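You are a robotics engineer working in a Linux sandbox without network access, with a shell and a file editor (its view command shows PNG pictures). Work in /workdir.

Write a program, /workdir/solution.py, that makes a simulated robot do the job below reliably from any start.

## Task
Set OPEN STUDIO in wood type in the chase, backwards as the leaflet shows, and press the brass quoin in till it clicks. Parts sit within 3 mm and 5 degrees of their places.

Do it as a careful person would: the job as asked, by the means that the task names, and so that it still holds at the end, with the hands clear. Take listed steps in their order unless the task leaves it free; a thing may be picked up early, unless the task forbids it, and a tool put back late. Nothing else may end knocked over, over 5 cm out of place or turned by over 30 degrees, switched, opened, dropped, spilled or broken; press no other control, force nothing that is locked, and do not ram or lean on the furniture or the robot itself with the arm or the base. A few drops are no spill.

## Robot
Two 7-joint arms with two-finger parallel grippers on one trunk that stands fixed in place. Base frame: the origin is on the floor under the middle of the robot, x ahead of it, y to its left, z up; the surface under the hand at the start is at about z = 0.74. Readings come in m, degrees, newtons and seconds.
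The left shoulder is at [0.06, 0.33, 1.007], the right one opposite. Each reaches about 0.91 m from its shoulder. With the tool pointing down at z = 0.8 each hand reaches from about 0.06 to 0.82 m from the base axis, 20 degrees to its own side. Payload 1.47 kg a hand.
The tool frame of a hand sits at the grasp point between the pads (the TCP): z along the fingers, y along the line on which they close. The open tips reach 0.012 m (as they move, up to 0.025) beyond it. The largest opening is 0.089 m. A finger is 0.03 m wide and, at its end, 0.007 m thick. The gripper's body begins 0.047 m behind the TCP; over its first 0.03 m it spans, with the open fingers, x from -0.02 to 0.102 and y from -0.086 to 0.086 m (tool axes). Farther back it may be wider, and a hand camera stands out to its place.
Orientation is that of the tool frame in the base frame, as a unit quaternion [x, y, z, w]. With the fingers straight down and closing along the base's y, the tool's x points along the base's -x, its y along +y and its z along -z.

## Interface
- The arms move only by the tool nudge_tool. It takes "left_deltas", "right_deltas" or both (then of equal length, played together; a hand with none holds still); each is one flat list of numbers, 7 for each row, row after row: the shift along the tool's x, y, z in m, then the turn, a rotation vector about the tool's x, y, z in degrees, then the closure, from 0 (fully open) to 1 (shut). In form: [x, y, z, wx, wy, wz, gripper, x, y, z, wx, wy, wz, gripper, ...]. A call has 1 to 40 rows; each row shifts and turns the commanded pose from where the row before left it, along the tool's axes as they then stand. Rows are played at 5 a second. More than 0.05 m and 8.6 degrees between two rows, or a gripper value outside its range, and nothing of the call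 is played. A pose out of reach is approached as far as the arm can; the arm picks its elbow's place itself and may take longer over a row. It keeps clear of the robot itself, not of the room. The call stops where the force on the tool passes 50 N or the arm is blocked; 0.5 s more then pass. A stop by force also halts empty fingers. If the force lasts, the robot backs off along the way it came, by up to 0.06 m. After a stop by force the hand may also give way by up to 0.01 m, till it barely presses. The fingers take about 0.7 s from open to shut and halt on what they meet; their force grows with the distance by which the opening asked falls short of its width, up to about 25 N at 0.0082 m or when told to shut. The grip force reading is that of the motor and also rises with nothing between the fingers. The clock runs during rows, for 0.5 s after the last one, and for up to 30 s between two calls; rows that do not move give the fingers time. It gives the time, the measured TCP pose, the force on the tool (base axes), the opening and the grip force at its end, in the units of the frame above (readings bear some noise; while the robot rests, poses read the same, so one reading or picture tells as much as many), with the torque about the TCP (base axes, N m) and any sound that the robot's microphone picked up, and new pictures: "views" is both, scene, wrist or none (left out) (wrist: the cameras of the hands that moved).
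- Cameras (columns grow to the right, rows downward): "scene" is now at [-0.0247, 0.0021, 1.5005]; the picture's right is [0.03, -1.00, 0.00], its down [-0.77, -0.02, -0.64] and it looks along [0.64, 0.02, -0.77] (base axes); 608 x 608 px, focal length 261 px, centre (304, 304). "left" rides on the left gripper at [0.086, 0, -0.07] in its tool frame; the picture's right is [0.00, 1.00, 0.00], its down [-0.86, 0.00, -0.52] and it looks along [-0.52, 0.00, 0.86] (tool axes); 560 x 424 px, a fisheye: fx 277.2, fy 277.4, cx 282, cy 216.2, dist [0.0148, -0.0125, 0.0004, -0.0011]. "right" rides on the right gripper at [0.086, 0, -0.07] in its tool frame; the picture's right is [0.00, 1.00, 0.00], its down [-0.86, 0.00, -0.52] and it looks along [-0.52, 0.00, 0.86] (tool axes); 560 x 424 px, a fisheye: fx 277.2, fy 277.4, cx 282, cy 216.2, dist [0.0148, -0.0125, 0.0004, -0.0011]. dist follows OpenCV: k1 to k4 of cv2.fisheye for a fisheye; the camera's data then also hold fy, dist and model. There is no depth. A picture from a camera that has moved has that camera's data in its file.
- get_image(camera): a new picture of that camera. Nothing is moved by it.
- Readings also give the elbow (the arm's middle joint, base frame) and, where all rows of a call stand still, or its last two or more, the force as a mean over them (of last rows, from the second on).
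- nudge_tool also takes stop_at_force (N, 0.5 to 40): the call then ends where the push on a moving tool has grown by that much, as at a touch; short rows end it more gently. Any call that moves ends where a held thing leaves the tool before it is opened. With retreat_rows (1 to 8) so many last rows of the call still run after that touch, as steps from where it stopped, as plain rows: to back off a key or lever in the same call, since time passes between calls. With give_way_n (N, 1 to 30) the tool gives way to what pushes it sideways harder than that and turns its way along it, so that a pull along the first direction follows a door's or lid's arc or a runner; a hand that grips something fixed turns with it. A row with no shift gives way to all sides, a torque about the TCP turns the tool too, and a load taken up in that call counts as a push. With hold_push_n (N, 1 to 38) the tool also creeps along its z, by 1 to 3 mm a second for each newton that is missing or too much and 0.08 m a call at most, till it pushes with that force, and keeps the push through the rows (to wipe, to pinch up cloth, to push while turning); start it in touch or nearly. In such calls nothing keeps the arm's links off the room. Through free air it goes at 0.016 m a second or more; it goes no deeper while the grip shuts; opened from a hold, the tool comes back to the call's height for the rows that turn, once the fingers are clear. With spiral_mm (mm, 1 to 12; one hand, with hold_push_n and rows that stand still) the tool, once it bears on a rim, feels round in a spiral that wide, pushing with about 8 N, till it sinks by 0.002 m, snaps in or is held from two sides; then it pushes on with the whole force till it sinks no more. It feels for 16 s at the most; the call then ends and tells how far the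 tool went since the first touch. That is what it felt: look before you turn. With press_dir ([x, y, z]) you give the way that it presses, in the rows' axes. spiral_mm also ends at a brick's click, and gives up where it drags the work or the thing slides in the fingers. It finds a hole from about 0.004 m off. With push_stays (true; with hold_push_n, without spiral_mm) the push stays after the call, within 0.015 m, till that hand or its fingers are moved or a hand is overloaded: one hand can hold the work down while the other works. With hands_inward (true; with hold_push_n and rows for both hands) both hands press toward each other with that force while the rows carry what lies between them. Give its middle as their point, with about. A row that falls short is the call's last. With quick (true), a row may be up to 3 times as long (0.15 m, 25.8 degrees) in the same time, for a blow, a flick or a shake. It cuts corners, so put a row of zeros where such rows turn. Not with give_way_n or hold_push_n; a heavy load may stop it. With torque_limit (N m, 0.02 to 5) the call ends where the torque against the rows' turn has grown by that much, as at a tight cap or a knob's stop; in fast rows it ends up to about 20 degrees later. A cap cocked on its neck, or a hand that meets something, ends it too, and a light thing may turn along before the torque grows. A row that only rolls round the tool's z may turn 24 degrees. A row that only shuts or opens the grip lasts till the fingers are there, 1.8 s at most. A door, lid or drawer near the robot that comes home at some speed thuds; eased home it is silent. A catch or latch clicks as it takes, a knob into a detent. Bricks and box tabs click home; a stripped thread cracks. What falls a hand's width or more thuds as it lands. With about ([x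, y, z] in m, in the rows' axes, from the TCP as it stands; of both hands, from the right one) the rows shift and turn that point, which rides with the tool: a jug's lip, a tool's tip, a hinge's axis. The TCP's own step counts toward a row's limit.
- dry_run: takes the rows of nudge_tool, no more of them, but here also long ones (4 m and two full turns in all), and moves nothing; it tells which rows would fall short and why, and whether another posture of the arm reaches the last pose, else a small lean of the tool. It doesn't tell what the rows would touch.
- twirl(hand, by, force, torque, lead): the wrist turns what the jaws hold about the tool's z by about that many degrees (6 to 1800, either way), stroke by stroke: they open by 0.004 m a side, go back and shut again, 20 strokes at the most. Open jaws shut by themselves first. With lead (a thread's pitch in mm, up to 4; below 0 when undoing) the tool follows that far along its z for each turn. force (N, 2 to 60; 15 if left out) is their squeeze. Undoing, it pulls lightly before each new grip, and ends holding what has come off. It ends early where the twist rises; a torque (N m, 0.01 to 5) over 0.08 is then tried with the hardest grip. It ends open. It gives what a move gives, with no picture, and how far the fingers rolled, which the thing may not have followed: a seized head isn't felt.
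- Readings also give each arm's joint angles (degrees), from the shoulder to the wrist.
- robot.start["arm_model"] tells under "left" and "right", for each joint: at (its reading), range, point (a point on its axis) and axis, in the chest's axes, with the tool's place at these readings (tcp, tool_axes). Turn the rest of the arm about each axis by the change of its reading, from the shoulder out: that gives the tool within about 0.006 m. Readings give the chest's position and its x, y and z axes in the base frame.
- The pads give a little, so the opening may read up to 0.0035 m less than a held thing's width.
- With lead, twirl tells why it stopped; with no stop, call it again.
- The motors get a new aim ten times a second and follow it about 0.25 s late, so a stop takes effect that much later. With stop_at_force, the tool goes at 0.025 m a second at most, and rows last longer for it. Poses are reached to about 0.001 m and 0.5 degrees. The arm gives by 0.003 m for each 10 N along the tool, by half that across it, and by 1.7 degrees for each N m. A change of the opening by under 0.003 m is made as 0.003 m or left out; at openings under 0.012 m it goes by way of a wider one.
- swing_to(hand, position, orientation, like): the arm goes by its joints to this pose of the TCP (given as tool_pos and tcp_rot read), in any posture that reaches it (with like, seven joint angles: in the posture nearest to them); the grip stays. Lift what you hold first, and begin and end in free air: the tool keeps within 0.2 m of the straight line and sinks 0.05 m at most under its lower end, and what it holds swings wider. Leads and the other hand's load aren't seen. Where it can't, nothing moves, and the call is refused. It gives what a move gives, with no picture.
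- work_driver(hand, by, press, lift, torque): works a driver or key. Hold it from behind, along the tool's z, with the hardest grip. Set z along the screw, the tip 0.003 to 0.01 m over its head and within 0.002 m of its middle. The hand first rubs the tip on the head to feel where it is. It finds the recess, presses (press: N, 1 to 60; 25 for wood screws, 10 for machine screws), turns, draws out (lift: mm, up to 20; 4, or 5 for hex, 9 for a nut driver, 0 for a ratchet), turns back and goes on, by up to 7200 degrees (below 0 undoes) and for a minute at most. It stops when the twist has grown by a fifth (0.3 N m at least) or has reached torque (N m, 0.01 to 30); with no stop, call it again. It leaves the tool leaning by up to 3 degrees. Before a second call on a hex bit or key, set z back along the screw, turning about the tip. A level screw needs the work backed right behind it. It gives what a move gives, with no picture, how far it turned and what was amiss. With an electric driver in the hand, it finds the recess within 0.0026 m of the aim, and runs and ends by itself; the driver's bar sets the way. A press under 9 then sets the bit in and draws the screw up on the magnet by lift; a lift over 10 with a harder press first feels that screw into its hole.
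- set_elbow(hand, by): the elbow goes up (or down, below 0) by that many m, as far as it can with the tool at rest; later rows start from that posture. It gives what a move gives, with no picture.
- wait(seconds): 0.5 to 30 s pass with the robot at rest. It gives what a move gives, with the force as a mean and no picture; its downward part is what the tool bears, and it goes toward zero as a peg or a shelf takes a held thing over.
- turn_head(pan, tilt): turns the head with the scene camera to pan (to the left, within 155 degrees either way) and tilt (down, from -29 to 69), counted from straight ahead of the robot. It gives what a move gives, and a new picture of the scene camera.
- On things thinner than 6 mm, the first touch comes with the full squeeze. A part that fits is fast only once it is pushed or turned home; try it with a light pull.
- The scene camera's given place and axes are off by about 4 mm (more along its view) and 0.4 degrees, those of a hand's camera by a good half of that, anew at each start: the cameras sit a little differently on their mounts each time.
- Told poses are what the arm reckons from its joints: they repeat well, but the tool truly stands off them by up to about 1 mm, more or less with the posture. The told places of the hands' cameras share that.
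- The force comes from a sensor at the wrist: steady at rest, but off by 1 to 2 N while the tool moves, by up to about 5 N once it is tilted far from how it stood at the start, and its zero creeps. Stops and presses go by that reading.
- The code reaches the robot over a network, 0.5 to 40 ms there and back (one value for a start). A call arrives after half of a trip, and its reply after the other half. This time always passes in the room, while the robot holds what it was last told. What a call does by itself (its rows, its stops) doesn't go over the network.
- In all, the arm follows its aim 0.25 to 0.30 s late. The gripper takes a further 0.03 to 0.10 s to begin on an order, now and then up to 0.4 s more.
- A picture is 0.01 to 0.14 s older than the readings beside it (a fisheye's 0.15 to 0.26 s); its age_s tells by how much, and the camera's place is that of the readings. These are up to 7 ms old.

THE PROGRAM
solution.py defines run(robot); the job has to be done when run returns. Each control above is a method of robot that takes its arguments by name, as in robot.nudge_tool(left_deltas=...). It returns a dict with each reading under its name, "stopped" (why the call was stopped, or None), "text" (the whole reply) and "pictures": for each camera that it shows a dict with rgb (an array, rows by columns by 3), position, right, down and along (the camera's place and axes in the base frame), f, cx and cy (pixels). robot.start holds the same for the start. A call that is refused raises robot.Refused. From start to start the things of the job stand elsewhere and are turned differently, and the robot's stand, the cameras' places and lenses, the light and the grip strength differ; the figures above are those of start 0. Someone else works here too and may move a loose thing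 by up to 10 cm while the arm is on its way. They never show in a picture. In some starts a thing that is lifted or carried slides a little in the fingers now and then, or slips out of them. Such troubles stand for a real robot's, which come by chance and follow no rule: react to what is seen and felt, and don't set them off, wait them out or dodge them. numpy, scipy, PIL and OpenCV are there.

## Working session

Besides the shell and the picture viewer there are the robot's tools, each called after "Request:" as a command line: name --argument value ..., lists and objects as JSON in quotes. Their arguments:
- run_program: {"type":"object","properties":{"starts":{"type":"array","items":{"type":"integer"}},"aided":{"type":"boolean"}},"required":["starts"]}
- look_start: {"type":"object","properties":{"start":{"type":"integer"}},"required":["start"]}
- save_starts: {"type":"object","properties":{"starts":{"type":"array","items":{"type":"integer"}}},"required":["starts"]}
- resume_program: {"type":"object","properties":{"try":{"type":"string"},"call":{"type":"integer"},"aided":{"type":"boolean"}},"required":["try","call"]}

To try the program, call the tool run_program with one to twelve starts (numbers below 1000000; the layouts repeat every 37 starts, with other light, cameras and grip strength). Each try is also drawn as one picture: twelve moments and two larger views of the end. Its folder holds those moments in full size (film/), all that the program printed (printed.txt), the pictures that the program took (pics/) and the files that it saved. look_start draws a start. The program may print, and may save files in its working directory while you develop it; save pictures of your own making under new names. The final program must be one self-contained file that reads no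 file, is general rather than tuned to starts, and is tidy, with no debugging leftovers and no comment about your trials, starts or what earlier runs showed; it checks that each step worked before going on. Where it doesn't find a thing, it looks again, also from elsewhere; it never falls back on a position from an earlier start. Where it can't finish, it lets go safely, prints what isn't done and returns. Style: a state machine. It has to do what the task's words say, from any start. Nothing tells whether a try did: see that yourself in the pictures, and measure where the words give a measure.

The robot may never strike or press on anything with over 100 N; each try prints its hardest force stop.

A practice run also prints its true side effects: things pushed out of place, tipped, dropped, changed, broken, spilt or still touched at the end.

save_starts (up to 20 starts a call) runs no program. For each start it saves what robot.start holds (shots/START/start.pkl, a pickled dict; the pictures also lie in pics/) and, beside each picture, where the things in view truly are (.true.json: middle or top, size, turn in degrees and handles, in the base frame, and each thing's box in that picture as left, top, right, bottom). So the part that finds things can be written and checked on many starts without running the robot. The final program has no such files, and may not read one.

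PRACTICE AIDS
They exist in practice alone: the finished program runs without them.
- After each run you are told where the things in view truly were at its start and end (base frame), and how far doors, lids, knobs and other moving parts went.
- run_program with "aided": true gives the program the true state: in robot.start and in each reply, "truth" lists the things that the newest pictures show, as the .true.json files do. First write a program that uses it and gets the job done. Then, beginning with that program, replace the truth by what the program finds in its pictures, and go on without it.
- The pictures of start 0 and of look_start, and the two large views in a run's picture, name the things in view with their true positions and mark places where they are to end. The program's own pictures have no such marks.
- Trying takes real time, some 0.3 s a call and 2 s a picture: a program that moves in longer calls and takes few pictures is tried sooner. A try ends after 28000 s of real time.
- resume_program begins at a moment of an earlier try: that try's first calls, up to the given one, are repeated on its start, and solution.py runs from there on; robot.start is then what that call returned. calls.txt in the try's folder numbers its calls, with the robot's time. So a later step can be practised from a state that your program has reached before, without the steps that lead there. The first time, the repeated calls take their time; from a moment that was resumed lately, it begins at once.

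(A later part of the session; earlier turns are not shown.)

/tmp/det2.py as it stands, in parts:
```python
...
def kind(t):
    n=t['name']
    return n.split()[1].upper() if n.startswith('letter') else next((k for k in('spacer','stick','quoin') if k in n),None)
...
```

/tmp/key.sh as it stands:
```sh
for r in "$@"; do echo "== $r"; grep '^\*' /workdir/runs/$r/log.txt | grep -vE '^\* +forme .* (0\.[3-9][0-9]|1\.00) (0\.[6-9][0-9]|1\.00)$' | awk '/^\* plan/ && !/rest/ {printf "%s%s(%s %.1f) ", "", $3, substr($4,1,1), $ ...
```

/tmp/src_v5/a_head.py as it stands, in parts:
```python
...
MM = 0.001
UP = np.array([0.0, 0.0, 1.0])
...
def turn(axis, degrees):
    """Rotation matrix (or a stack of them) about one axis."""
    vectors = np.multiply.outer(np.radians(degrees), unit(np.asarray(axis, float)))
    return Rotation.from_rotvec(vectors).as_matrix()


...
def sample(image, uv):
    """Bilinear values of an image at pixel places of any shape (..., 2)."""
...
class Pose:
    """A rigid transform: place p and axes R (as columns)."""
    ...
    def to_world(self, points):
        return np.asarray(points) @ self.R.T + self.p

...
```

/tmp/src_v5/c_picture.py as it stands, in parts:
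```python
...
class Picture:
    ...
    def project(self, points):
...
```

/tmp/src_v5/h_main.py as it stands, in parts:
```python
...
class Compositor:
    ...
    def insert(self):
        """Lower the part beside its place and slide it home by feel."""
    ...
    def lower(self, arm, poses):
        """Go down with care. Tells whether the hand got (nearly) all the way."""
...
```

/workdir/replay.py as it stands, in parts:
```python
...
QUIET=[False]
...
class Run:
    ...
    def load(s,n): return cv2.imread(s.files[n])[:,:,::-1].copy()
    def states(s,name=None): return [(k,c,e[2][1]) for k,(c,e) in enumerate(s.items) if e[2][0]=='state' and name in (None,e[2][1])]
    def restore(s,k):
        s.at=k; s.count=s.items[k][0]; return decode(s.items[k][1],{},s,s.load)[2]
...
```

Request:
run_program --starts '[12,19,49,56,42,43]'

```text
start 12: the program ran to its end; ended at 888 s after 332 calls; force stops 0; side effects: none; picture: runs/015_start12/film.png
truly, at the start (base frame, m): wooden spacer middle [0.554, 0.086, 0.761], turned 73.0 degrees; letter o type middle [0.428, -0.286, 0.752], turned -178.0 degrees; letter p type middle [0.585, 0.222, 0.764], turned 92.0 degrees; letter e type middle [0.601, -0.529, 0.764], turned -49.0 degrees; letter n type middle [0.386, 0.02, 0.752], turned -12.0 degrees; wooden spacer middle [0.642, -0.403, 0.761], turned -117.0 degrees; furniture stick middle [0.408, 0.108, 0.756], turned -28.0 degrees; letter s type middle [0.478, 0.225, 0.764], turned 11.0 degrees; letter t type middle [0.41, -0.087, 0.752], turned 118.0 degrees; letter u type middle [0.732, -0.324, 0.764], turned -41.0 degrees; letter d type middle [0.713, 0.118, 0.764], turned 162.0 degrees; letter i type middle [0.58, -0.317,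 0.764], turned -3.0 degrees; letter o type middle [0.434, 0.03, 0.757], turned -11.0 degrees; furniture stick middle [0.724, -0.196, 0.761], turned 77.0 degrees; spring quoin middle [0.415, -0.369, 0.751], turned -3.0 degrees; iron chase middle [0.54, -0.17, 0.759], turned -90.0 degrees
truly, at the end (base frame, m): wooden spacer middle [0.586, -0.102, 0.765], turned -90.0 degrees; letter o type middle [0.586, -0.213, 0.768], turned 90.0 degrees; letter p type middle [0.586, -0.184, 0.768], turned -90.0 degrees; letter e type middle [0.586, -0.157, 0.768], turned -90.0 degrees; letter n type middle [0.586, -0.129, 0.768], turned 90.0 degrees; wooden spacer middle [0.586, -0.239, 0.765], turned 90.0 degrees; furniture stick middle [0.558, -0.17, 0.765], turned 90.0 degrees; letter s type middle [0.53, -0.236, 0.768], turned -90.0 degrees; letter t type middle [0.53, -0.21, 0.768], turned -90.0 degrees; letter u type middle [0.53, -0.182, 0.768], turned -90.0 degrees; letter d type middle [0.53, -0.152, 0.768], turned -90.0 degrees; letter i type middle [0.53, -0.13, 0.768], turned 90.0 degrees; letter o type middle [0.53, -0.107, 0.768], turned -90.0 degrees; furniture stick middle [0.502, -0.171, 0.765], turned -90.0 degrees; spring quoin middle [0.484, -0.17, 0.767], turned -90.0 degrees; watercolour block middle [0.48, -0.7, 0.748], turned -105.0 degrees
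The forme is set and the quoin has clicked.

start 19: the program ran to its end; ended at 795 s after 300 calls; force stops 0; side effects: none; picture: runs/015_start19/film.png
truly, at the start (base frame, m): wooden spacer middle [0.72, 0.208, 0.761], turned 57.0 degrees; letter o type middle [0.391, -0.365, 0.752], turned 20.0 degrees; letter p type middle [0.718, -0.023, 0.764], turned -58.0 degrees; letter e type middle [0.74, -0.171, 0.764], turned 147.0 degrees; letter n type middle [0.397, -0.031, 0.752], turned 70.0 degrees; wooden spacer middle [0.48, -0.268, 0.761], turned -104.0 degrees; furniture stick middle [0.523, 0.306, 0.761], turned 7.0 degrees; letter s type middle [0.39, 0.185, 0.752], turned -32.0 degrees; letter t type middle [0.702, -0.094, 0.764], turned 108.0 degrees; letter u type middle [0.511, -0.343, 0.764], turned -3.0 degrees; letter d type middle [0.443, 0.072, 0.76], turned -60.0 degrees; letter i type middle [0.387, -0.217, 0.752], turned 13.0 degrees; letter o type middle [0.606, 0.099, 0.764], turned -88.0 degrees; furniture stick middle [0.699, -0.305, 0.761], turned -151.0 degrees; spring quoin middle [0.404, -0.107, 0.751], turned 56.0 degrees; iron chase middle [0.54, -0.07, 0.759], turned -90.0 degrees
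truly, at the end (base frame, m): wooden spacer middle [0.586, -0.002, 0.765], turned -90.0 degrees; letter o type middle [0.586, -0.113, 0.768], turned 90.0 degrees; letter p type middle [0.586, -0.084, 0.768], turned -90.0 degrees; letter e type middle [0.586, -0.057, 0.768], turned -90.0 degrees; letter n type middle [0.586, -0.029, 0.768], turned 90.0 degrees; wooden spacer middle [0.586, -0.139, 0.765], turned 90.0 degrees; furniture stick middle [0.558, -0.07, 0.765], turned -90.0 degrees; letter s type middle [0.53, -0.136, 0.768], turned 90.0 degrees; letter t type middle [0.53, -0.11, 0.768], turned -90.0 degrees; letter u type middle [0.53, -0.082, 0.768], turned -90.0 degrees; letter d type middle [0.53, -0.052, 0.768], turned -90.0 degrees; letter i type middle [0.53, -0.03, 0.768], turned 90.0 degrees; letter o type middle [0.53, -0.008, 0.768], turned 90.0 degrees; furniture stick middle [0.502, -0.07, 0.765], turned 90.0 degrees; spring quoin middle [0.484, -0.07, 0.767], turned -89.0 degrees; watercolour block middle [0.48, -0.6, 0.748], turned -105.0 degrees
The forme is set and the quoin has clicked.

start 49: the program ran to its end; ended at 917 s after 346 calls; force stops 0; side effects: none; picture: runs/015_start49/film.png
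truly, at the start (base frame, m): wooden spacer middle [0.554, 0.086, 0.761], turned 73.0 degrees; letter o type middle [0.428, -0.286, 0.752], turned -178.0 degrees; letter p type middle [0.585, 0.222, 0.764], turned 92.0 degrees; letter e type middle [0.601, -0.529, 0.764], turned -49.0 degrees; letter n type middle [0.386, 0.02, 0.752], turned -12.0 degrees; wooden spacer middle [0.642, -0.403, 0.761], turned -117.0 degrees; furniture stick middle [0.408, 0.108, 0.756], turned -28.0 degrees; letter s type middle [0.478, 0.225, 0.764], turned 11.0 degrees; letter t type middle [0.41, -0.087, 0.752], turned 118.0 degrees; letter u type middle [0.732, -0.324, 0.764], turned -41.0 degrees; letter d type middle [0.713, 0.118, 0.764], turned 162.0 degrees; letter i type middle [0.58, -0.317, 0.764], turned -3.0 degrees; letter o type middle [0.434, 0.03, 0.757], turned -11.0 degrees; furniture stick middle [0.724, -0.196, 0.761], turned 77.0 degrees; spring quoin middle [0.415, -0.369, 0.751], turned -3.0 degrees; iron chase middle [0.54, -0.17, 0.759], turned -90.0 degrees
truly, at the end (base frame, m): wooden spacer middle [0.586, -0.102, 0.765], turned -90.0 degrees; letter o type middle [0.586, -0.213, 0.768], turned 90.0 degrees; letter p type middle [0.586, -0.184, 0.768], turned -90.0 degrees; letter e type middle [0.586, -0.157, 0.768], turned -90.0 degrees; letter n type middle [0.586, -0.129, 0.768], turned -90.0 degrees; wooden spacer middle [0.586, -0.239, 0.765], turned 90.0 degrees; furniture stick middle [0.558, -0.169, 0.765], turned 90.0 degrees; letter s type middle [0.53, -0.236, 0.768], turned -90.0 degrees; letter t type middle [0.53, -0.21, 0.768], turned -90.0 degrees; letter u type middle [0.53, -0.182, 0.768], turned -90.0 degrees; letter d type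 middle [0.53, -0.152, 0.768], turned -90.0 degrees; letter i type middle [0.53, -0.13, 0.768], turned 90.0 degrees; letter o type middle [0.53, -0.107, 0.768], turned -90.0 degrees; furniture stick middle [0.502, -0.171, 0.765], turned -90.0 degrees; spring quoin middle [0.484, -0.17, 0.767], turned -90.0 degrees; watercolour block middle [0.48, -0.7, 0.748], turned -105.0 degrees
The forme is set and the quoin has clicked.

start 56: the program ran to its end; ended at 829 s after 316 calls; force stops 0; side effects: none; picture: runs/015_start56/film.png
truly, at the start (base frame, m): wooden spacer middle [0.72, 0.208, 0.761], turned 57.0 degrees; letter o type middle [0.391, -0.365, 0.752], turned 20.0 degrees; letter p type middle [0.718, -0.023, 0.764], turned -58.0 degrees; letter e type middle [0.74, -0.171, 0.764], turned 147.0 degrees; letter n type middle [0.397, -0.031, 0.752], turned 70.0 degrees; wooden spacer middle [0.48, -0.268, 0.761], turned -104.0 degrees; furniture stick middle [0.523, 0.306, 0.761], turned 7.0 degrees; letter s type middle [0.39, 0.185, 0.752], turned -32.0 degrees; letter t type middle [0.702, -0.094, 0.764], turned 108.0 degrees; letter u type middle [0.511, -0.343, 0.764], turned -3.0 degrees; letter d type middle [0.443, 0.072, 0.76], turned -60.0 degrees; letter i type middle [0.387, -0.217, 0.752], turned 13.0 degrees; letter o type middle [0.606, 0.099, 0.764], turned -88.0 degrees; furniture stick middle [0.699, -0.305, 0.761], turned -151.0 degrees; spring quoin middle [0.404, -0.107, 0.751], turned 56.0 degrees; iron chase middle [0.54, -0.07, 0.759], turned -90.0 degrees
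truly, at the end (base frame, m): wooden spacer middle [0.586, -0.002, 0.765], turned -90.0 degrees; letter o type middle [0.586, -0.113, 0.768], turned 90.0 degrees; letter p type middle [0.586, -0.084, 0.768], turned -90.0 degrees; letter e type middle [0.586, -0.057, 0.768], turned -90.0 degrees; letter n type middle [0.586, -0.029, 0.768], turned 90.0 degrees; wooden spacer middle [0.586, -0.139, 0.765], turned 90.0 degrees; furniture stick middle [0.558, -0.069, 0.765], turned -90.0 degrees; letter s type middle [0.53, -0.136, 0.768], turned 90.0 degrees; letter t type middle [0.53, -0.11, 0.768], turned -90.0 degrees; letter u type middle [0.53, -0.082, 0.768], turned -90.0 degrees; letter d type middle [0.53, -0.052, 0.768], turned -90.0 degrees; letter i type middle [0.53, -0.03, 0.768], turned 90.0 degrees; letter o type middle [0.53, -0.008, 0.768], turned 90.0 degrees; furniture stick middle [0.502, -0.07, 0.765], turned 90.0 degrees; spring quoin middle [0.484, -0.07, 0.767], turned -90.0 degrees; watercolour block middle [0.48, -0.6, 0.748], turned -105.0 degrees
The forme is set and the quoin has clicked.

start 42: the program ran to its end; ended at 1056 s after 385 calls; force stops 0; side effects: none; picture: runs/015_start42/film.png
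truly, at the start (base frame, m): wooden spacer middle [0.682, 0.267, 0.761], turned -2.0 degrees; letter o type middle [0.636, -0.33, 0.764], turned 176.0 degrees; letter p type middle [0.854, 0.116, 0.764], turned 134.0 degrees; letter e type middle [0.71, 0.089, 0.764], turned -152.0 degrees; letter n type middle [0.575, 0.215, 0.752], turned -141.0 degrees; wooden spacer middle [0.745, -0.214, 0.761], turned -101.0 degrees; furniture stick middle [0.776, 0.262, 0.761], turned 116.0 degrees; letter s type middle [0.577, 0.105, 0.752], turned -13.0 degrees; letter t type middle [0.829, -0.304, 0.764], turned 169.0 degrees; letter u type middle [0.544, -0.166, 0.752], turned 12.0 degrees; letter d type middle [0.575, 0.276, 0.752], turned -173.0 degrees; letter i type middle [0.555, -0.414, 0.752], turned -27.0 degrees; letter o type middle [0.548, -0.046, 0.752], turned -6.0 degrees; furniture stick middle [0.717, -0.403, 0.761], turned 73.0 degrees; spring quoin middle [0.852, -0.025, 0.763], turned 98.0 degrees; iron chase middle [0.69, -0.07, 0.759], turned -90.0 degrees
truly, at the end (base frame, m): wooden spacer middle [0.736, -0.002, 0.765], turned 90.0 degrees; letter o type middle [0.736, -0.113, 0.768], turned -90.0 degrees; letter p type middle [0.736, -0.084, 0.768], turned -90.0 degrees; letter e type middle [0.736, -0.057, 0.768], turned -90.0 degrees; letter n type middle [0.736, -0.029, 0.768], turned 90.0 degrees; wooden spacer middle [0.736, -0.139, 0.765], turned 90.0 degrees; furniture stick middle [0.652, -0.071, 0.765], turned 90.0 degrees; letter s type middle [0.68, -0.136, 0.768], turned 90.0 degrees; letter t type middle [0.68, -0.11, 0.768], turned -90.0 degrees; letter u type middle [0.68, -0.082, 0.768], turned -90.0 degrees; letter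 d type middle [0.68, -0.052, 0.768], turned -90.0 degrees; letter i type middle [0.68, -0.03, 0.768], turned 90.0 degrees; letter o type middle [0.68, -0.008, 0.768], turned -90.0 degrees; furniture stick middle [0.708, -0.071, 0.765], turned 90.0 degrees; spring quoin middle [0.634, -0.07, 0.767], turned -90.0 degrees; watercolour block middle [0.63, -0.6, 0.748], turned -105.0 degrees
The forme is set and the quoin has clicked.

start 43: the program ran to its end; ended at 839 s after 311 calls; force stops 0; side effects: none; picture: runs/015_start43/film.png
truly, at the start (base frame, m): wooden spacer middle [0.393, 0.074, 0.749], turned -54.0 degrees; letter o type middle [0.67, -0.39, 0.764], turned 56.0 degrees; letter p type middle [0.388, -0.077, 0.752], turned 48.0 degrees; letter e type middle [0.495, -0.415, 0.764], turned -59.0 degrees; letter n type middle [0.538, 0.329, 0.764], turned 87.0 degrees; wooden spacer middle [0.417, -0.396, 0.749], turned -92.0 degrees; furniture stick middle [0.497, 0.252, 0.761], turned -16.0 degrees; letter s type middle [0.715, 0.167, 0.764], turned 160.0 degrees; letter t type middle [0.742, -0.252, 0.764], turned 175.0 degrees; letter u type middle [0.686, -0.177, 0.764], turned 97.0 degrees; letter d type middle [0.425, 0.181, 0.752], turned 35.0 degrees; letter i type middle [0.386, -0.162, 0.752], turned -6.0 degrees; letter o type middle [0.681, -0.024, 0.764], turned 7.0 degrees; furniture stick middle [0.487, -0.208, 0.761], turned 168.0 degrees; spring quoin middle [0.712, -0.114, 0.763], turned 152.0 degrees; iron chase middle [0.54, -0.07, 0.759], turned -90.0 degrees
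truly, at the end (base frame, m): wooden spacer middle [0.586, -0.139, 0.765], turned 90.0 degrees; letter o type middle [0.586, -0.113, 0.768], turned 90.0 degrees; letter p type middle [0.586, -0.084, 0.768], turned -90.0 degrees; letter e type middle [0.586, -0.057, 0.768], turned -90.0 degrees; letter n type middle [0.586, -0.029, 0.768], turned -90.0 degrees; wooden spacer middle [0.586, -0.002, 0.765], turned 90.0 degrees; furniture stick middle [0.502, -0.069, 0.765], turned 90.0 degrees; letter s type middle [0.53, -0.136, 0.768], turned 90.0 degrees; letter t type middle [0.53, -0.11, 0.768], turned -90.0 degrees; letter u type middle [0.53, -0.082, 0.768], turned -90.0 degrees; letter d type middle [0.53, -0.052, 0.768], turned -90.0 degrees; letter i type middle [0.53, -0.03, 0.768], turned 90.0 degrees; letter o type middle [0.53, -0.008, 0.768], turned -90.0 degrees; furniture stick middle [0.558, -0.07, 0.765], turned 90.0 degrees; spring quoin middle [0.484, -0.07, 0.767], turned -90.0 degrees; watercolour block middle [0.48, -0.6, 0.748], turned -105.0 degrees
The forme is set and the quoin has clicked.
```

```bash
cd /workdir && sh /tmp/key.sh 015_start12 015_start19 015_start49 015_start56 015_start42 015_start43
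```

```text
== 015_start12
* chase [ 0.539 -0.170  0.756] found T P E N O/24 I O S D U spacer spacer stick stick/6 quoin
spacer(r 0.2) O(r 0.1) P(l 1.4) E(r 0.1) N(r 0.1) spacer(r 1.5) stick(r 2.3) S(r 1.4) T(r 0.8) U(r 1.0) 
* plan D left 6.80 [0.712 0.119 0.764] tool [71.9  0.0 -0.0] tip [ 0.0  2.0 -3.0] rest
D(l 0.9) I(r 1.6) O(r 1.6) stick(r 3.3) 
* seat -3.30
quoin(r 1.4) 
* touch [0.062 0.282 0.772] [89.7 -0.0  0.0]
* heard: snap
* push 22 [ 0.262  0.582 -0.628] [-7.9 -3.6 22.2] 1

== 015_start19
* chase [ 0.539 -0.069  0.756] found S N O D/22 I O U T P E spacer stick stick spacer quoin
spacer(r 0.2) O(r 0.1) P(l 1.7) E(r 1.2) N(r 0.1) spacer(l 1.6) stick(l 2.2) S(l 0.5) T(r 1.4) U(r 0.8) D(r 1.5) I(r 1.6) O(l 0.7) stick(r 2.4) quoin(r 1.4) 
* touch [0.6 0.2 1.7] [89.9 -0.0  0.0]
* heard: snap
* push 22 [0.690 0.689 0.475] [-9.7 -4.8 21.6] 1

== 015_start49
* chase [ 0.540 -0.169  0.755] found E T I P N O O/27 S D U spacer stick/6 spacer stick quoin
spacer(r 0.2) O(r 0.1) P(l 1.4) E(r 0.1) N(r 0.1) spacer(r 1.5) stick(r 2.4) S(r 1.4) T(r 0.8) U(r 2.5) 
* missed 0.00
U(r 2.6) 
* not there
* around 4 I O/27 D stick quoin U
U(r 0.8) 
* plan D left 8.43 [0.714 0.119 0.763] tool [-108.0   22.5    0.0] tip [ 0.0 -2.0 -1.5] rest
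D(l 1.3) I(r 1.6) O(r 1.7) 
* plan stick right 10.40 [ 0.724 -0.196  0.760] tool [ 76.6   0.0 -12.0] tip [-16.0   0.0  -1.0] rest
stick(r 2.2) 
* seat -4.13
quoin(r 1.4) 
* touch [0.3 0.1 1.7] [90.0 -0.0  0.0]
* heard: snap
* push 22 [0.673 0.153 0.410] [-7.2 -4.3 21.9] 1

== 015_start56
* chase [ 0.540 -0.070  0.756] found S N I D/21 O U O T P E spacer stick stick spacer quoin
spacer(r 0.2) O(r 0.1) P(l 1.7) E(r 1.2) N(r 0.1) spacer(l 1.6) 
*   forme spacer [-0.064 -0.438] 0.17 0.95 0.45
stick(l 2.2) S(l 0.5) T(r 1.4) U(r 0.8) D(r 1.5) I(r 1.6) O(l 0.7) stick(r 2.4) quoin(r 1.4) 
* touch [0.942 0.153 0.919] [90.1 -0.0  0.0]
* heard: snap
* push 22 [ 1.042  0.453 -0.381] [-7.8 -6.5 22.5] 1

== 015_start42
* chase [ 0.691 -0.071  0.755] found E I D U N O S O T P stick spacer spacer stick quoin
spacer(r 1.6) 
* not there
* around 4 E I D U N O S O T P stick spacer stick quoin spacer
spacer(r 0.8) O(r 0.9) 
* plan P left 11.11 [0.855 0.115 0.763] tool [134.0 -45.0   0.0] tip [-6.0  0.0  3.0] rest
P(r 1.1) E(r 2.8) N(l 3.4) 
* in hand [ -9.1  -0.1 -11.0] [  0.3 -25.6   0.1] 0.80 0.72 chase True [ 0.6 -1.8] -90.05
* chase [ 0.690 -0.070  0.756] found N O U D S I T spacer stick stick quoin
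N(l 2.7) 
* plan spacer left 8.84 [0.683 0.268 0.761] tool [-92.3  -0.0  -0.0] tip [ 0.0  0.0 -4.0] rest
spacer(r 4.0) stick(r 3.1) S(r 0.9) T(r 3.4) U(r 0.8) D(l 3.0) 
*   forme D [-2.5  0.4] 5.31 0.20 0.49
I(r 1.9) O(r 1.3) stick(l 5.7) 
* SHORT 7 10
* SHORT 1 3
* SHORT 1 2
* SHORT 1 1
* plan quoin right 10.77 [ 0.853 -0.025  0.763] tool [-172.5  -45.0   -0.0] tip [ 0.0 -4.0  4.0] rest
quoin(r 1.4) 
* touch [ 0.478 -0.042  1.022] [89.8 -0.0  0.0]
* heard: snap
* push 22 [ 0.678  0.258 -0.378] [-10.8  -3.5  22.1] 1

== 015_start43
* chase [ 0.539 -0.071  0.756] found I D N P E O O U S T spacer spacer stick stick quoin
spacer(r 0.2) O(r 0.1) P(r 0.1) E(r 0.1) N(l 0.1) spacer(r 2.3) stick(r 2.2) S(l 3.4) T(r 3.6) U(r 0.8) D(r 1.5) I(r 1.6) 
* missed 0.00
I(r 1.6) 
* not there
* around 4 O stick quoin I
I(r 1.6) O(r 1.4) stick(l 2.2) quoin(r 2.1) 
* touch [ 0.358 -0.868  1.160] [90.2 -0.0  0.0]
* heard: snap
* push 22 [ 0.758 -0.768 -0.240] [-9.2 -6.8 23.3] 1
```

View /workdir/runs/015_start42/film.png

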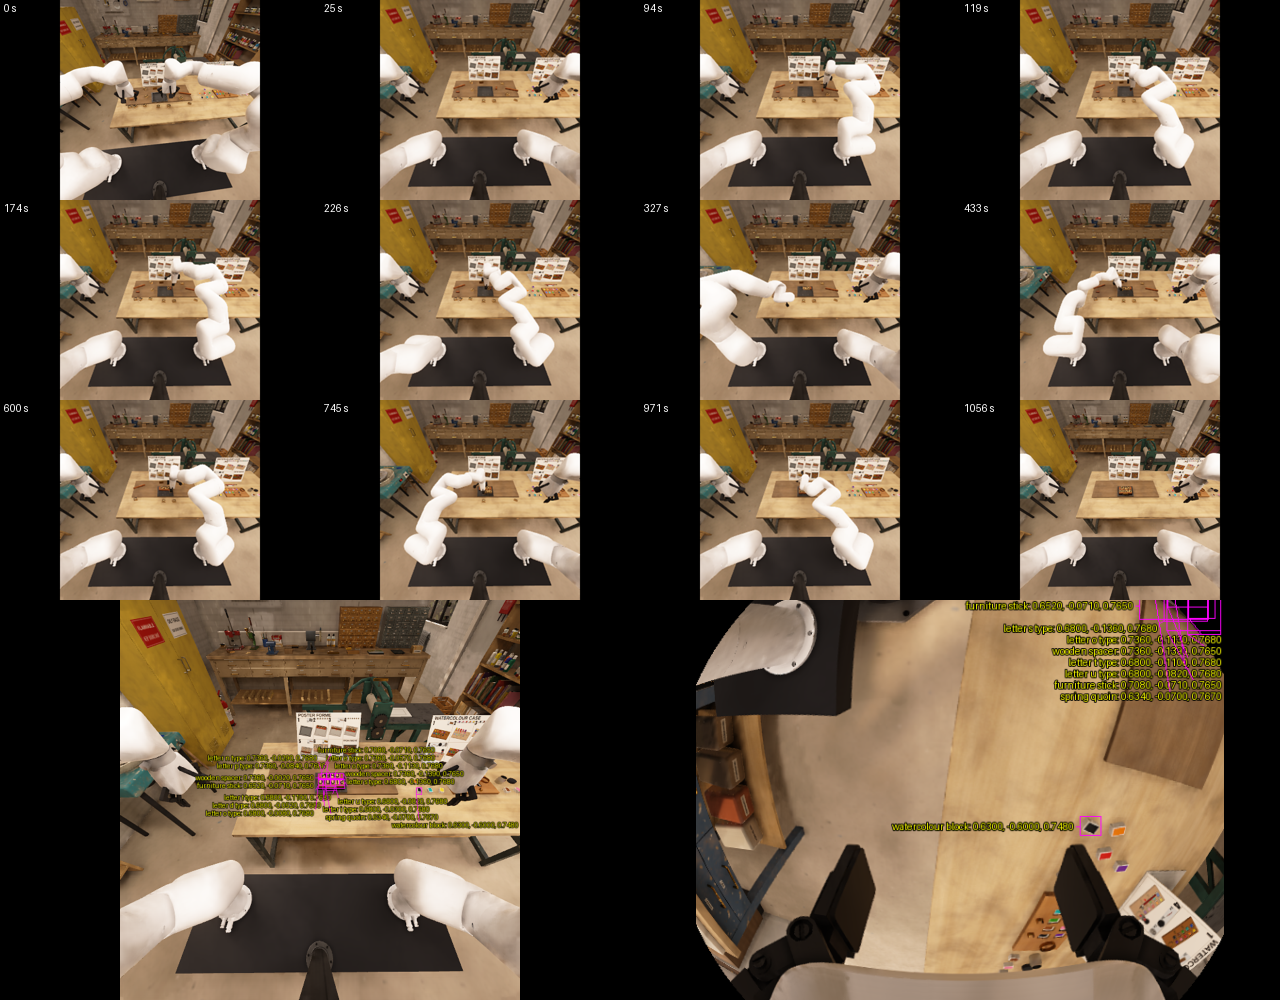

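```bash
cd /workdir && ls pics | head -30; ls runs/002_start1 runs/003_start0/pics | head -60; ls runs/015_start43/pics | tail -5; cat /tmp/v4.py
```

```text
runs/002_start1:
pics

runs/003_start0/pics:
000_left.json
000_left.png
000_right.json
000_right.png
000_scene.json
000_scene.png
005_left.json
005_left.png
008_left.json
008_left.png
012_left.json
012_left.png
015_left.json
015_left.png
019_left.json
019_left.png
022_left.json
022_left.png
025_left.json
025_left.png
029_left.json
029_left.png
032_left.json
032_left.png
037_left.json
037_left.png
041_left.json
041_left.png
044_left.json
044_left.png
048_left.json
048_left.png
051_left.json
051_left.png
055_left.json
055_left.png
341_right.png
348_right.json
348_right.png
355_right.json
355_right.png
import sys; sys.path.insert(0,'/workdir')
from replay import *
R=Run(sys.argv[1]); ims=[]
for c in map(int,sys.argv[2:]):
    f=[v for k,v in R.files.items() if int(k.split('_')[0])==c][0]
    ims.append(cv2.imread(f))
while len(ims)%2: ims.append(ims[0]*0)
im=np.vstack([np.hstack(ims[i:i+2]) for i in range(0,len(ims),2)])
cv2.imwrite('/tmp/o.png',cv2.resize(im,None,fx=1.4,fy=1.4,interpolation=cv2.INTER_CUBIC))
```

```bash
cd /workdir && ls runs/004_start0/pics | grep png | head -50; ls /tmp/*.png | head -50; ls runs/003_start0 runs/004_start0 runs/005_start0; head -30 runs/003_start0/printed.txt
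```

```text
000_left.png
000_right.png
000_scene.png
008_right.png
011_right.png
015_right.png
018_right.png
022_right.png
025_right.png
029_right.png
032_right.png
036_right.png
039_right.png
043_right.png
046_right.png
050_right.png
053_right.png
/tmp/a.png
/tmp/b.png
/tmp/l005.png
/tmp/l008.png
/tmp/l012.png
/tmp/l015.png
/tmp/l022.png
/tmp/l025.png
/tmp/l029.png
/tmp/m.png
/tmp/o.png
runs/003_start0:
calls.txt
film
film.png
pics
printed.txt
solution.py

runs/004_start0:
calls.txt
film
film.png
pics
printed.txt
solution.py

runs/005_start0:
calls.txt
film
film.png
pics
printed.txt
solution.py
right at [ 0.3489 -0.3499  1.0993] err [-1.1  0.1 -0.7] ang 0.16 F [0.1, -0.1, -0.2] gap 0.0888 None t 2.0 J [34.7, -41.5, -24.6, 126.5, -15.9, 92.2, -164.8]
left at [0.7299 0.0304 0.991 ] err [-0.4  0.4 -0.3] ang 0.18 F [0.0, 0.0, 0.1] gap 0.0888 None t 5.5 J [167.7, -41.9, -123.9, 86.9, -82.0, 47.9, -106.0]
left at [0.8301 0.1493 0.9715] err [-0.2 -0.7  0.2] ang 0.18 F [0.0, -0.2, 0.2] gap 0.0888 None t 8.7 J [161.1, -54.2, -124.5, 72.8, -81.8, 42.3, -123.1]
left at [0.8304 0.061  0.9722] err [0.1 1.  0.9] ang 0.18 F [-0.2, 0.0, -0.1] gap 0.0888 None t 11.6 J [175.2, -58.8, -126.9, 60.8, -82.2, 48.4, -121.5]
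left at [0.829  0.0239 0.9716] err [-1.3 53.9  0.3] ang 0.23 F [0.3, -0.2, -0.1] gap 0.0888 None t 13.8 J [175.3, -79.7, -88.0, 55.0, -118.5, 69.5, -125.0]
left at [0.8291 0.0226 0.9708] err [ -1.2 132.6  -0.5] ang 0.26 F [0.1, 0.0, -0.2] gap 0.0888 None t 16.5 J [175.5, -79.7, -88.3, 54.9, -118.6, 69.4, -124.8]
left at [0.829  0.022  0.8919] err [ -1.3 132.    0.6] ang 0.39 F [-0.7, -0.3, 0.0] gap 0.0888 None t 18.5 J [173.5, -84.7, -93.3, 58.5, -122.2, 64.0, -119.2]
left at [0.8295 0.1018 0.891 ] err [ -0.8 131.8  -0.3] ang 0.34 F [-0.2, -0.2, 0.1] gap 0.0888 None t 21.4 J [159.3, -84.4, -92.4, 71.6, -121.9, 62.9, -119.9]
left at [0.8295 0.192  0.8916] err [ -0.8 132.    0.3] ang 0.26 F [0.2, 0.3, 0.5] gap 0.0888 None t 23.6 J [146.2, -84.9, -91.4, 80.0, -120.8, 60.1, -124.0]
left at [0.8298 0.2828 0.8913] err [ -0.5 132.8  -0. ] ang 0.16 F [0.3, 0.1, -0.1] gap 0.0888 None t 25.8 J [135.6, -86.0, -90.8, 83.6, -118.5, 56.4, -130.8]
time: 25.8
left_tool_pos: [0.8298, 0.2828, 0.8913]
left_tcp_rot: [0.001, 0.924, 0.001, 0.383]
left_contact_force: [0.3, 0.1, -0.1]
left_ft_torque: [0.04, 0.02, 0.03]
left_finger_gap: 0.0888
left_gripper_force: 0.0
left_joint angles: [135.6, -86.0, -90.8, 83.6, -118.5, 56.4, -130.8]
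left_elbow: [0.306, 0.4971, 1.027]
right_tool_pos: [0.3491, -0.3495, 1.0991]
right_tcp_rot: [0.0, 1.0, 0.0, 0.0]
right_contact_force: [0.2, 0.1, 0.4]
right_ft_torque: [-0.03, 0.02, -0.01]
right_finger_gap: 0.0888
right_gripper_force: 0.0
right_joint angles: [34.7, -41.4, -24.5, 126.5, -16.0, 92.2, -164.8]
right_elbow: [-0.0569, -0.4381, 1.2581]
left joints allow a turn about the tool's z of: [50.0, -320.0]
chest position: [-0.0001, 0.0, 1.007]
chest axes: [[1.0, 0.0001, 0.0], [-0.0001, 1.0, -0.0001], [0.0, 0.0001, 1.0]]
```

```bash
cd /workdir && python3 -c "
import cv2,numpy as np
ims=[cv2.imread('runs/003_start0/pics/%s_left.png'%n) for n in ('012','015','022','025')]
im=np.vstack([np.hstack(ims[:2]),np.hstack(ims[2:])])
cv2.imwrite('/tmp/o.png',cv2.resize(im,None,fx=1.6,fy=1.6,interpolation=cv2.INTER_CUBIC))
im=cv2.imread('runs/015_start43/pics/355_right.png'); cv2.imwrite('/tmp/a.png',cv2.resize(im,None,fx=2.4,fy=2.4,interpolation=cv2.INTER_CUBIC))
"
```

```text
(no output)
```

View /tmp/o.png

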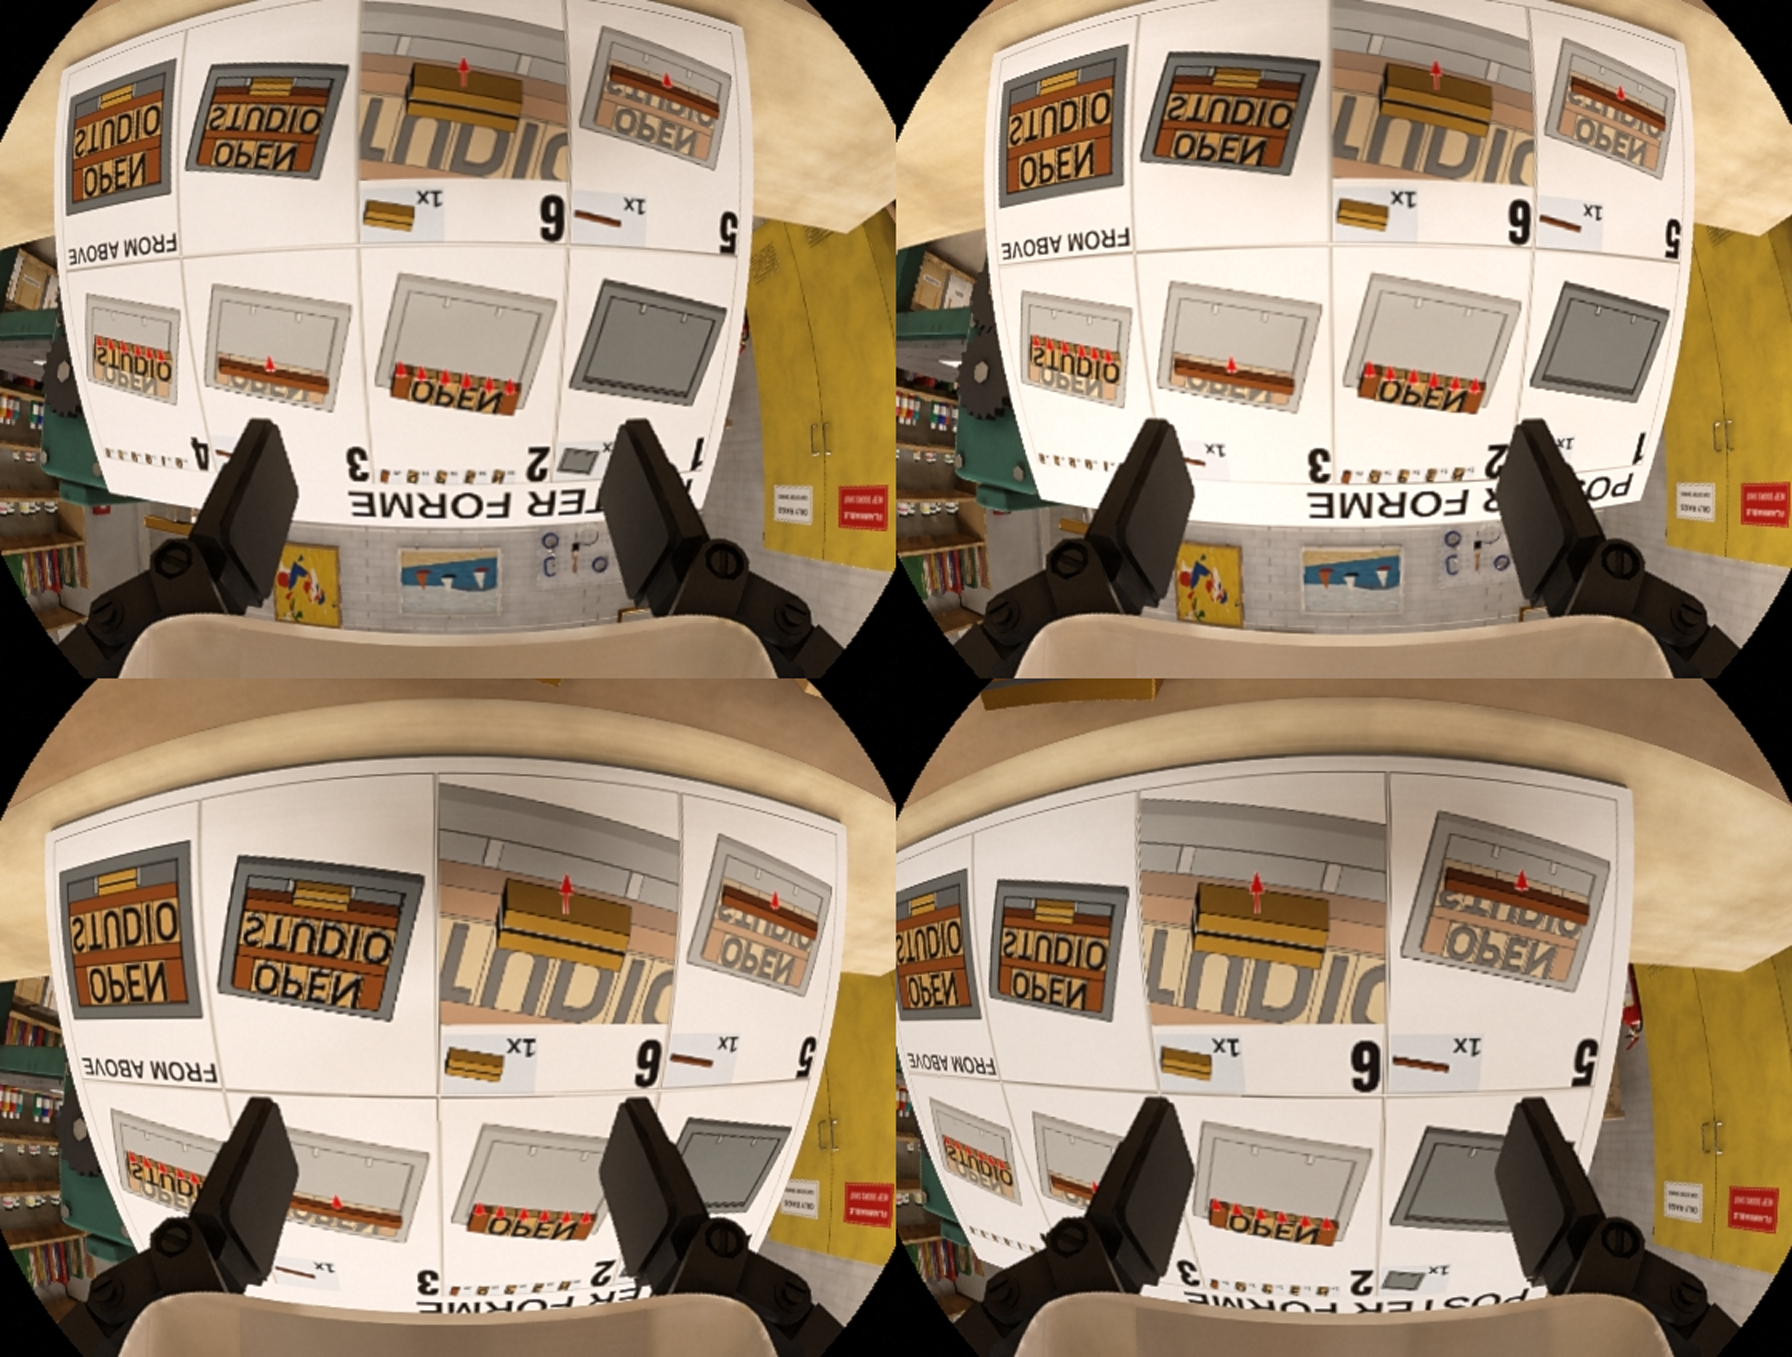

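View /tmp/a.png

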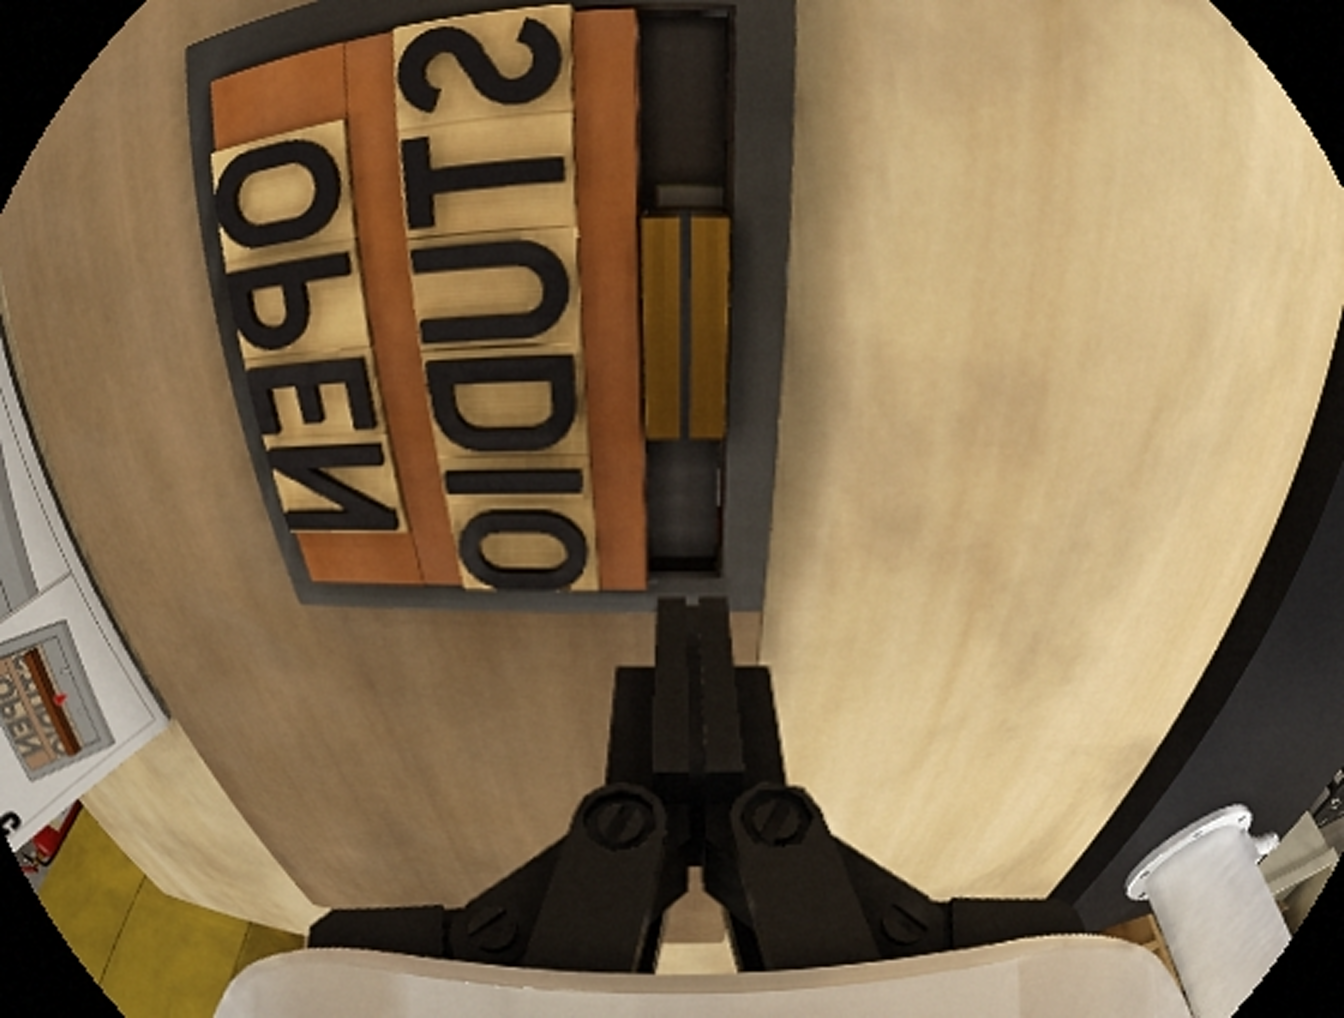

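```bash
cd /workdir && cat replay.py; ls shots | head -30; ls shots/0 shots/0/pics; python3 -c "
import json,glob
f=glob.glob('shots/0/**/*scene*.true.json',recursive=True)[0]
d=json.load(open(f)); print(d[:2] if isinstance(d,list) else {k:(v[:2] if isinstance(v,list) else v) for k,v in d.items()})"
```

```text
import os; os.environ["OMP_NUM_THREADS"]=os.environ["OPENBLAS_NUM_THREADS"]="1"
import glob, json, pickle, sys, numpy as np, cv2
for f in sorted(glob.glob('/workdir/src/[a-h]_*.py'))+['/workdir/src/z_dbg.py']: exec(compile(open(f).read(),f,'exec'))
import vis
np.set_printoptions(precision=2,suppress=True,linewidth=170)
QUIET=[False]
def dbg(*args, show=False):
    if not QUIET[0]: print(' '.join(f'{a:.2f}' if isinstance(a,(float,np.floating)) else str(np.round(a,3)) if isinstance(a,(np.ndarray,list)) else str(a) for a in args))
class End(Exception): pass
class Run:
    class Refused(Exception): pass
    def __init__(s,name):
        s.dir=glob.glob(f'/workdir/runs/{name}')[0]+'/'; s.items=[]; s.at=0
        with open(s.dir+'record.pkl','rb') as f:
            while True:
                try: s.items.append(pickle.load(f))
                except EOFError: break
        import re
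        tags=[t for c,e in s.items if e[2][0]=='call' for t in re.findall(r"'file', '(\w+)'",str(e))]
        files=sorted(glob.glob(s.dir+'pics/*.png'),key=lambda f:(int(f.split('/')[-1].split('_')[0]),f))
        s.files=dict(zip(tags,[f for f in files if '/000_' not in f]))
    def load(s,n): return cv2.imread(s.files[n])[:,:,::-1].copy()
    def states(s,name=None): return [(k,c,e[2][1]) for k,(c,e) in enumerate(s.items) if e[2][0]=='state' and name in (None,e[2][1])]
    def restore(s,k):
        s.at=k; s.count=s.items[k][0]; return decode(s.items[k][1],{},s,s.load)[2]
    def state_at(s,count,name):
        return s.restore([k for k,c,n in s.states(name) if c==count][0])
    def next(s,name):
        while True:
            s.at+=1
            if s.at>=len(s.items): raise End()
            c,e=s.items[s.at]
            if e[2][0]=='call' and e[2][1]==name: s.count=c; return decode(e,{},s,s.load)[3]
    def nudge_tool(s,**kw): return s.next('nudge_tool')
    def turn_head(s,**kw): return s.next('turn_head')
    def swing_to(s,**kw): return s.next('swing_to')
    def dry_run(s,**kw): return {'text':''}
    def next_picture(s,C):
        while True:
            r=s.next('nudge_tool')
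            if r.get('pictures') and not r['stopped']:
                arm=[a for a in C.arms if a.name in r['pictures']][0]; arm.read(r)
                return C.photo(arm,C.plan.width if C.held else None)
def draw(im,pic,shape,pose,k=1,off=(0,0),col=(0,255,0)):
    i,P=shape.edges_from(pose.to_local(pic.camera.p))
    for u,v in (pic.project(pose.to_world(P))-off+0.5)*k-0.5: cv2.circle(im,(int(round(u)),int(round(v))),1 if k>2 else 0,col,-1)
def overlay(pic,parts,k=2,box=(0,0,560,424),extra=()):
    x0,y0,x1,y1=box; im=cv2.resize(pic.rgb[y0:y1,x0:x1],None,fx=k,fy=k,interpolation=cv2.INTER_CUBIC)
    for p in parts: draw(im,pic,p.shape,p.pose,k,(x0,y0))
    for sh,po in extra: draw(im,pic,sh,po,k,(x0,y0),(0,255,255))
    return im
0
1
10
11
12
13
14
15
16
17
18
19
2
3
4
5
6
7
8
9
shots/0:
pics
start.pkl

shots/0/pics:
000_left.json
000_left.png
000_left.true.json
000_right.json
000_right.png
000_right.true.json
000_scene.json
000_scene.png
000_scene.true.json
{'time_s': 0.0, 'things': [{'name': 'wooden spacer', 'centre': [0.476, 0.289, 0.749], 'size': [0.02, 0.042, 0.018], 'yaw': 68.0, 'tilt': 0, 'foot_top_z': [0.74, 0.758], 'box': [218, 319, 231, 333]}, {'name': 'letter o type', 'centre': [0.473, -0.32, 0.752], 'size': [0.031, 0.042, 0.023], 'yaw': -79.0, 'tilt': 0, 'foot_top_z': [0.74, 0.763], 'box': [395, 325, 410, 339]}]}
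```

```bash
cd /workdir && cat > /tmp/sym.py <<'E'
import sys; sys.path.insert(0,'/workdir')
from replay import *
QUIET[0]=True
acc={k:[] for k in 'SNOI'}
g=np.stack(np.meshgrid(np.arange(-18,18.01,.1),np.arange(23,-23.01,-.1),[11.5]),-1)[:,:,0]*MM
for name in sorted(os.listdir('runs')):
    if name[:3] not in ('011','012','013','015'): continue
    lay=int(name.split('start')[1])%37
    things=[]
    for f in glob.glob(f'shots/{lay}/pics/*.true.json'): things+=json.load(open(f))['things']
    R=Run(name)
    for k,c,n in R.states('grip'):
        try: C=R.restore(k)
        except Exception as e: continue
        p=C.plan.part
        if p.kind in acc and p.pose.tilt<1:
            t=[t for t in things if t['name']==f'letter {p.kind.lower()} type' and np.linalg.norm(np.array(t['centre'])-p.pose.p)<0.005]
            if not t: continue
            d=(p.pose.yaw-t[0]['yaw']+180)%360-180
            pose=p.pose if abs(d)<90 else p.pose@Pose((0,0,0),turn(UP,180))
            if min(abs(d),180-abs(d))>4: continue
            pic=p.views[0]; uv=pic.project(pose.to_world(g))
            im=sample(pic.rgb.astype(np.float32),uv).mean(2); im/=np.percentile(im,90)
            acc[p.kind].append(im)
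rows=[]
for k,v in acc.items():
    m=np.median(v,0); print(k,len(v))
    rows.append(np.vstack([m,0.5+2*(m-m[::-1,::-1])]))
cv2.imwrite('/tmp/o.png',np.clip(np.hstack(rows)*230,0,255).astype(np.uint8))
E
timeout 560 python3 /tmp/sym.py
```

```text
(no output)
```

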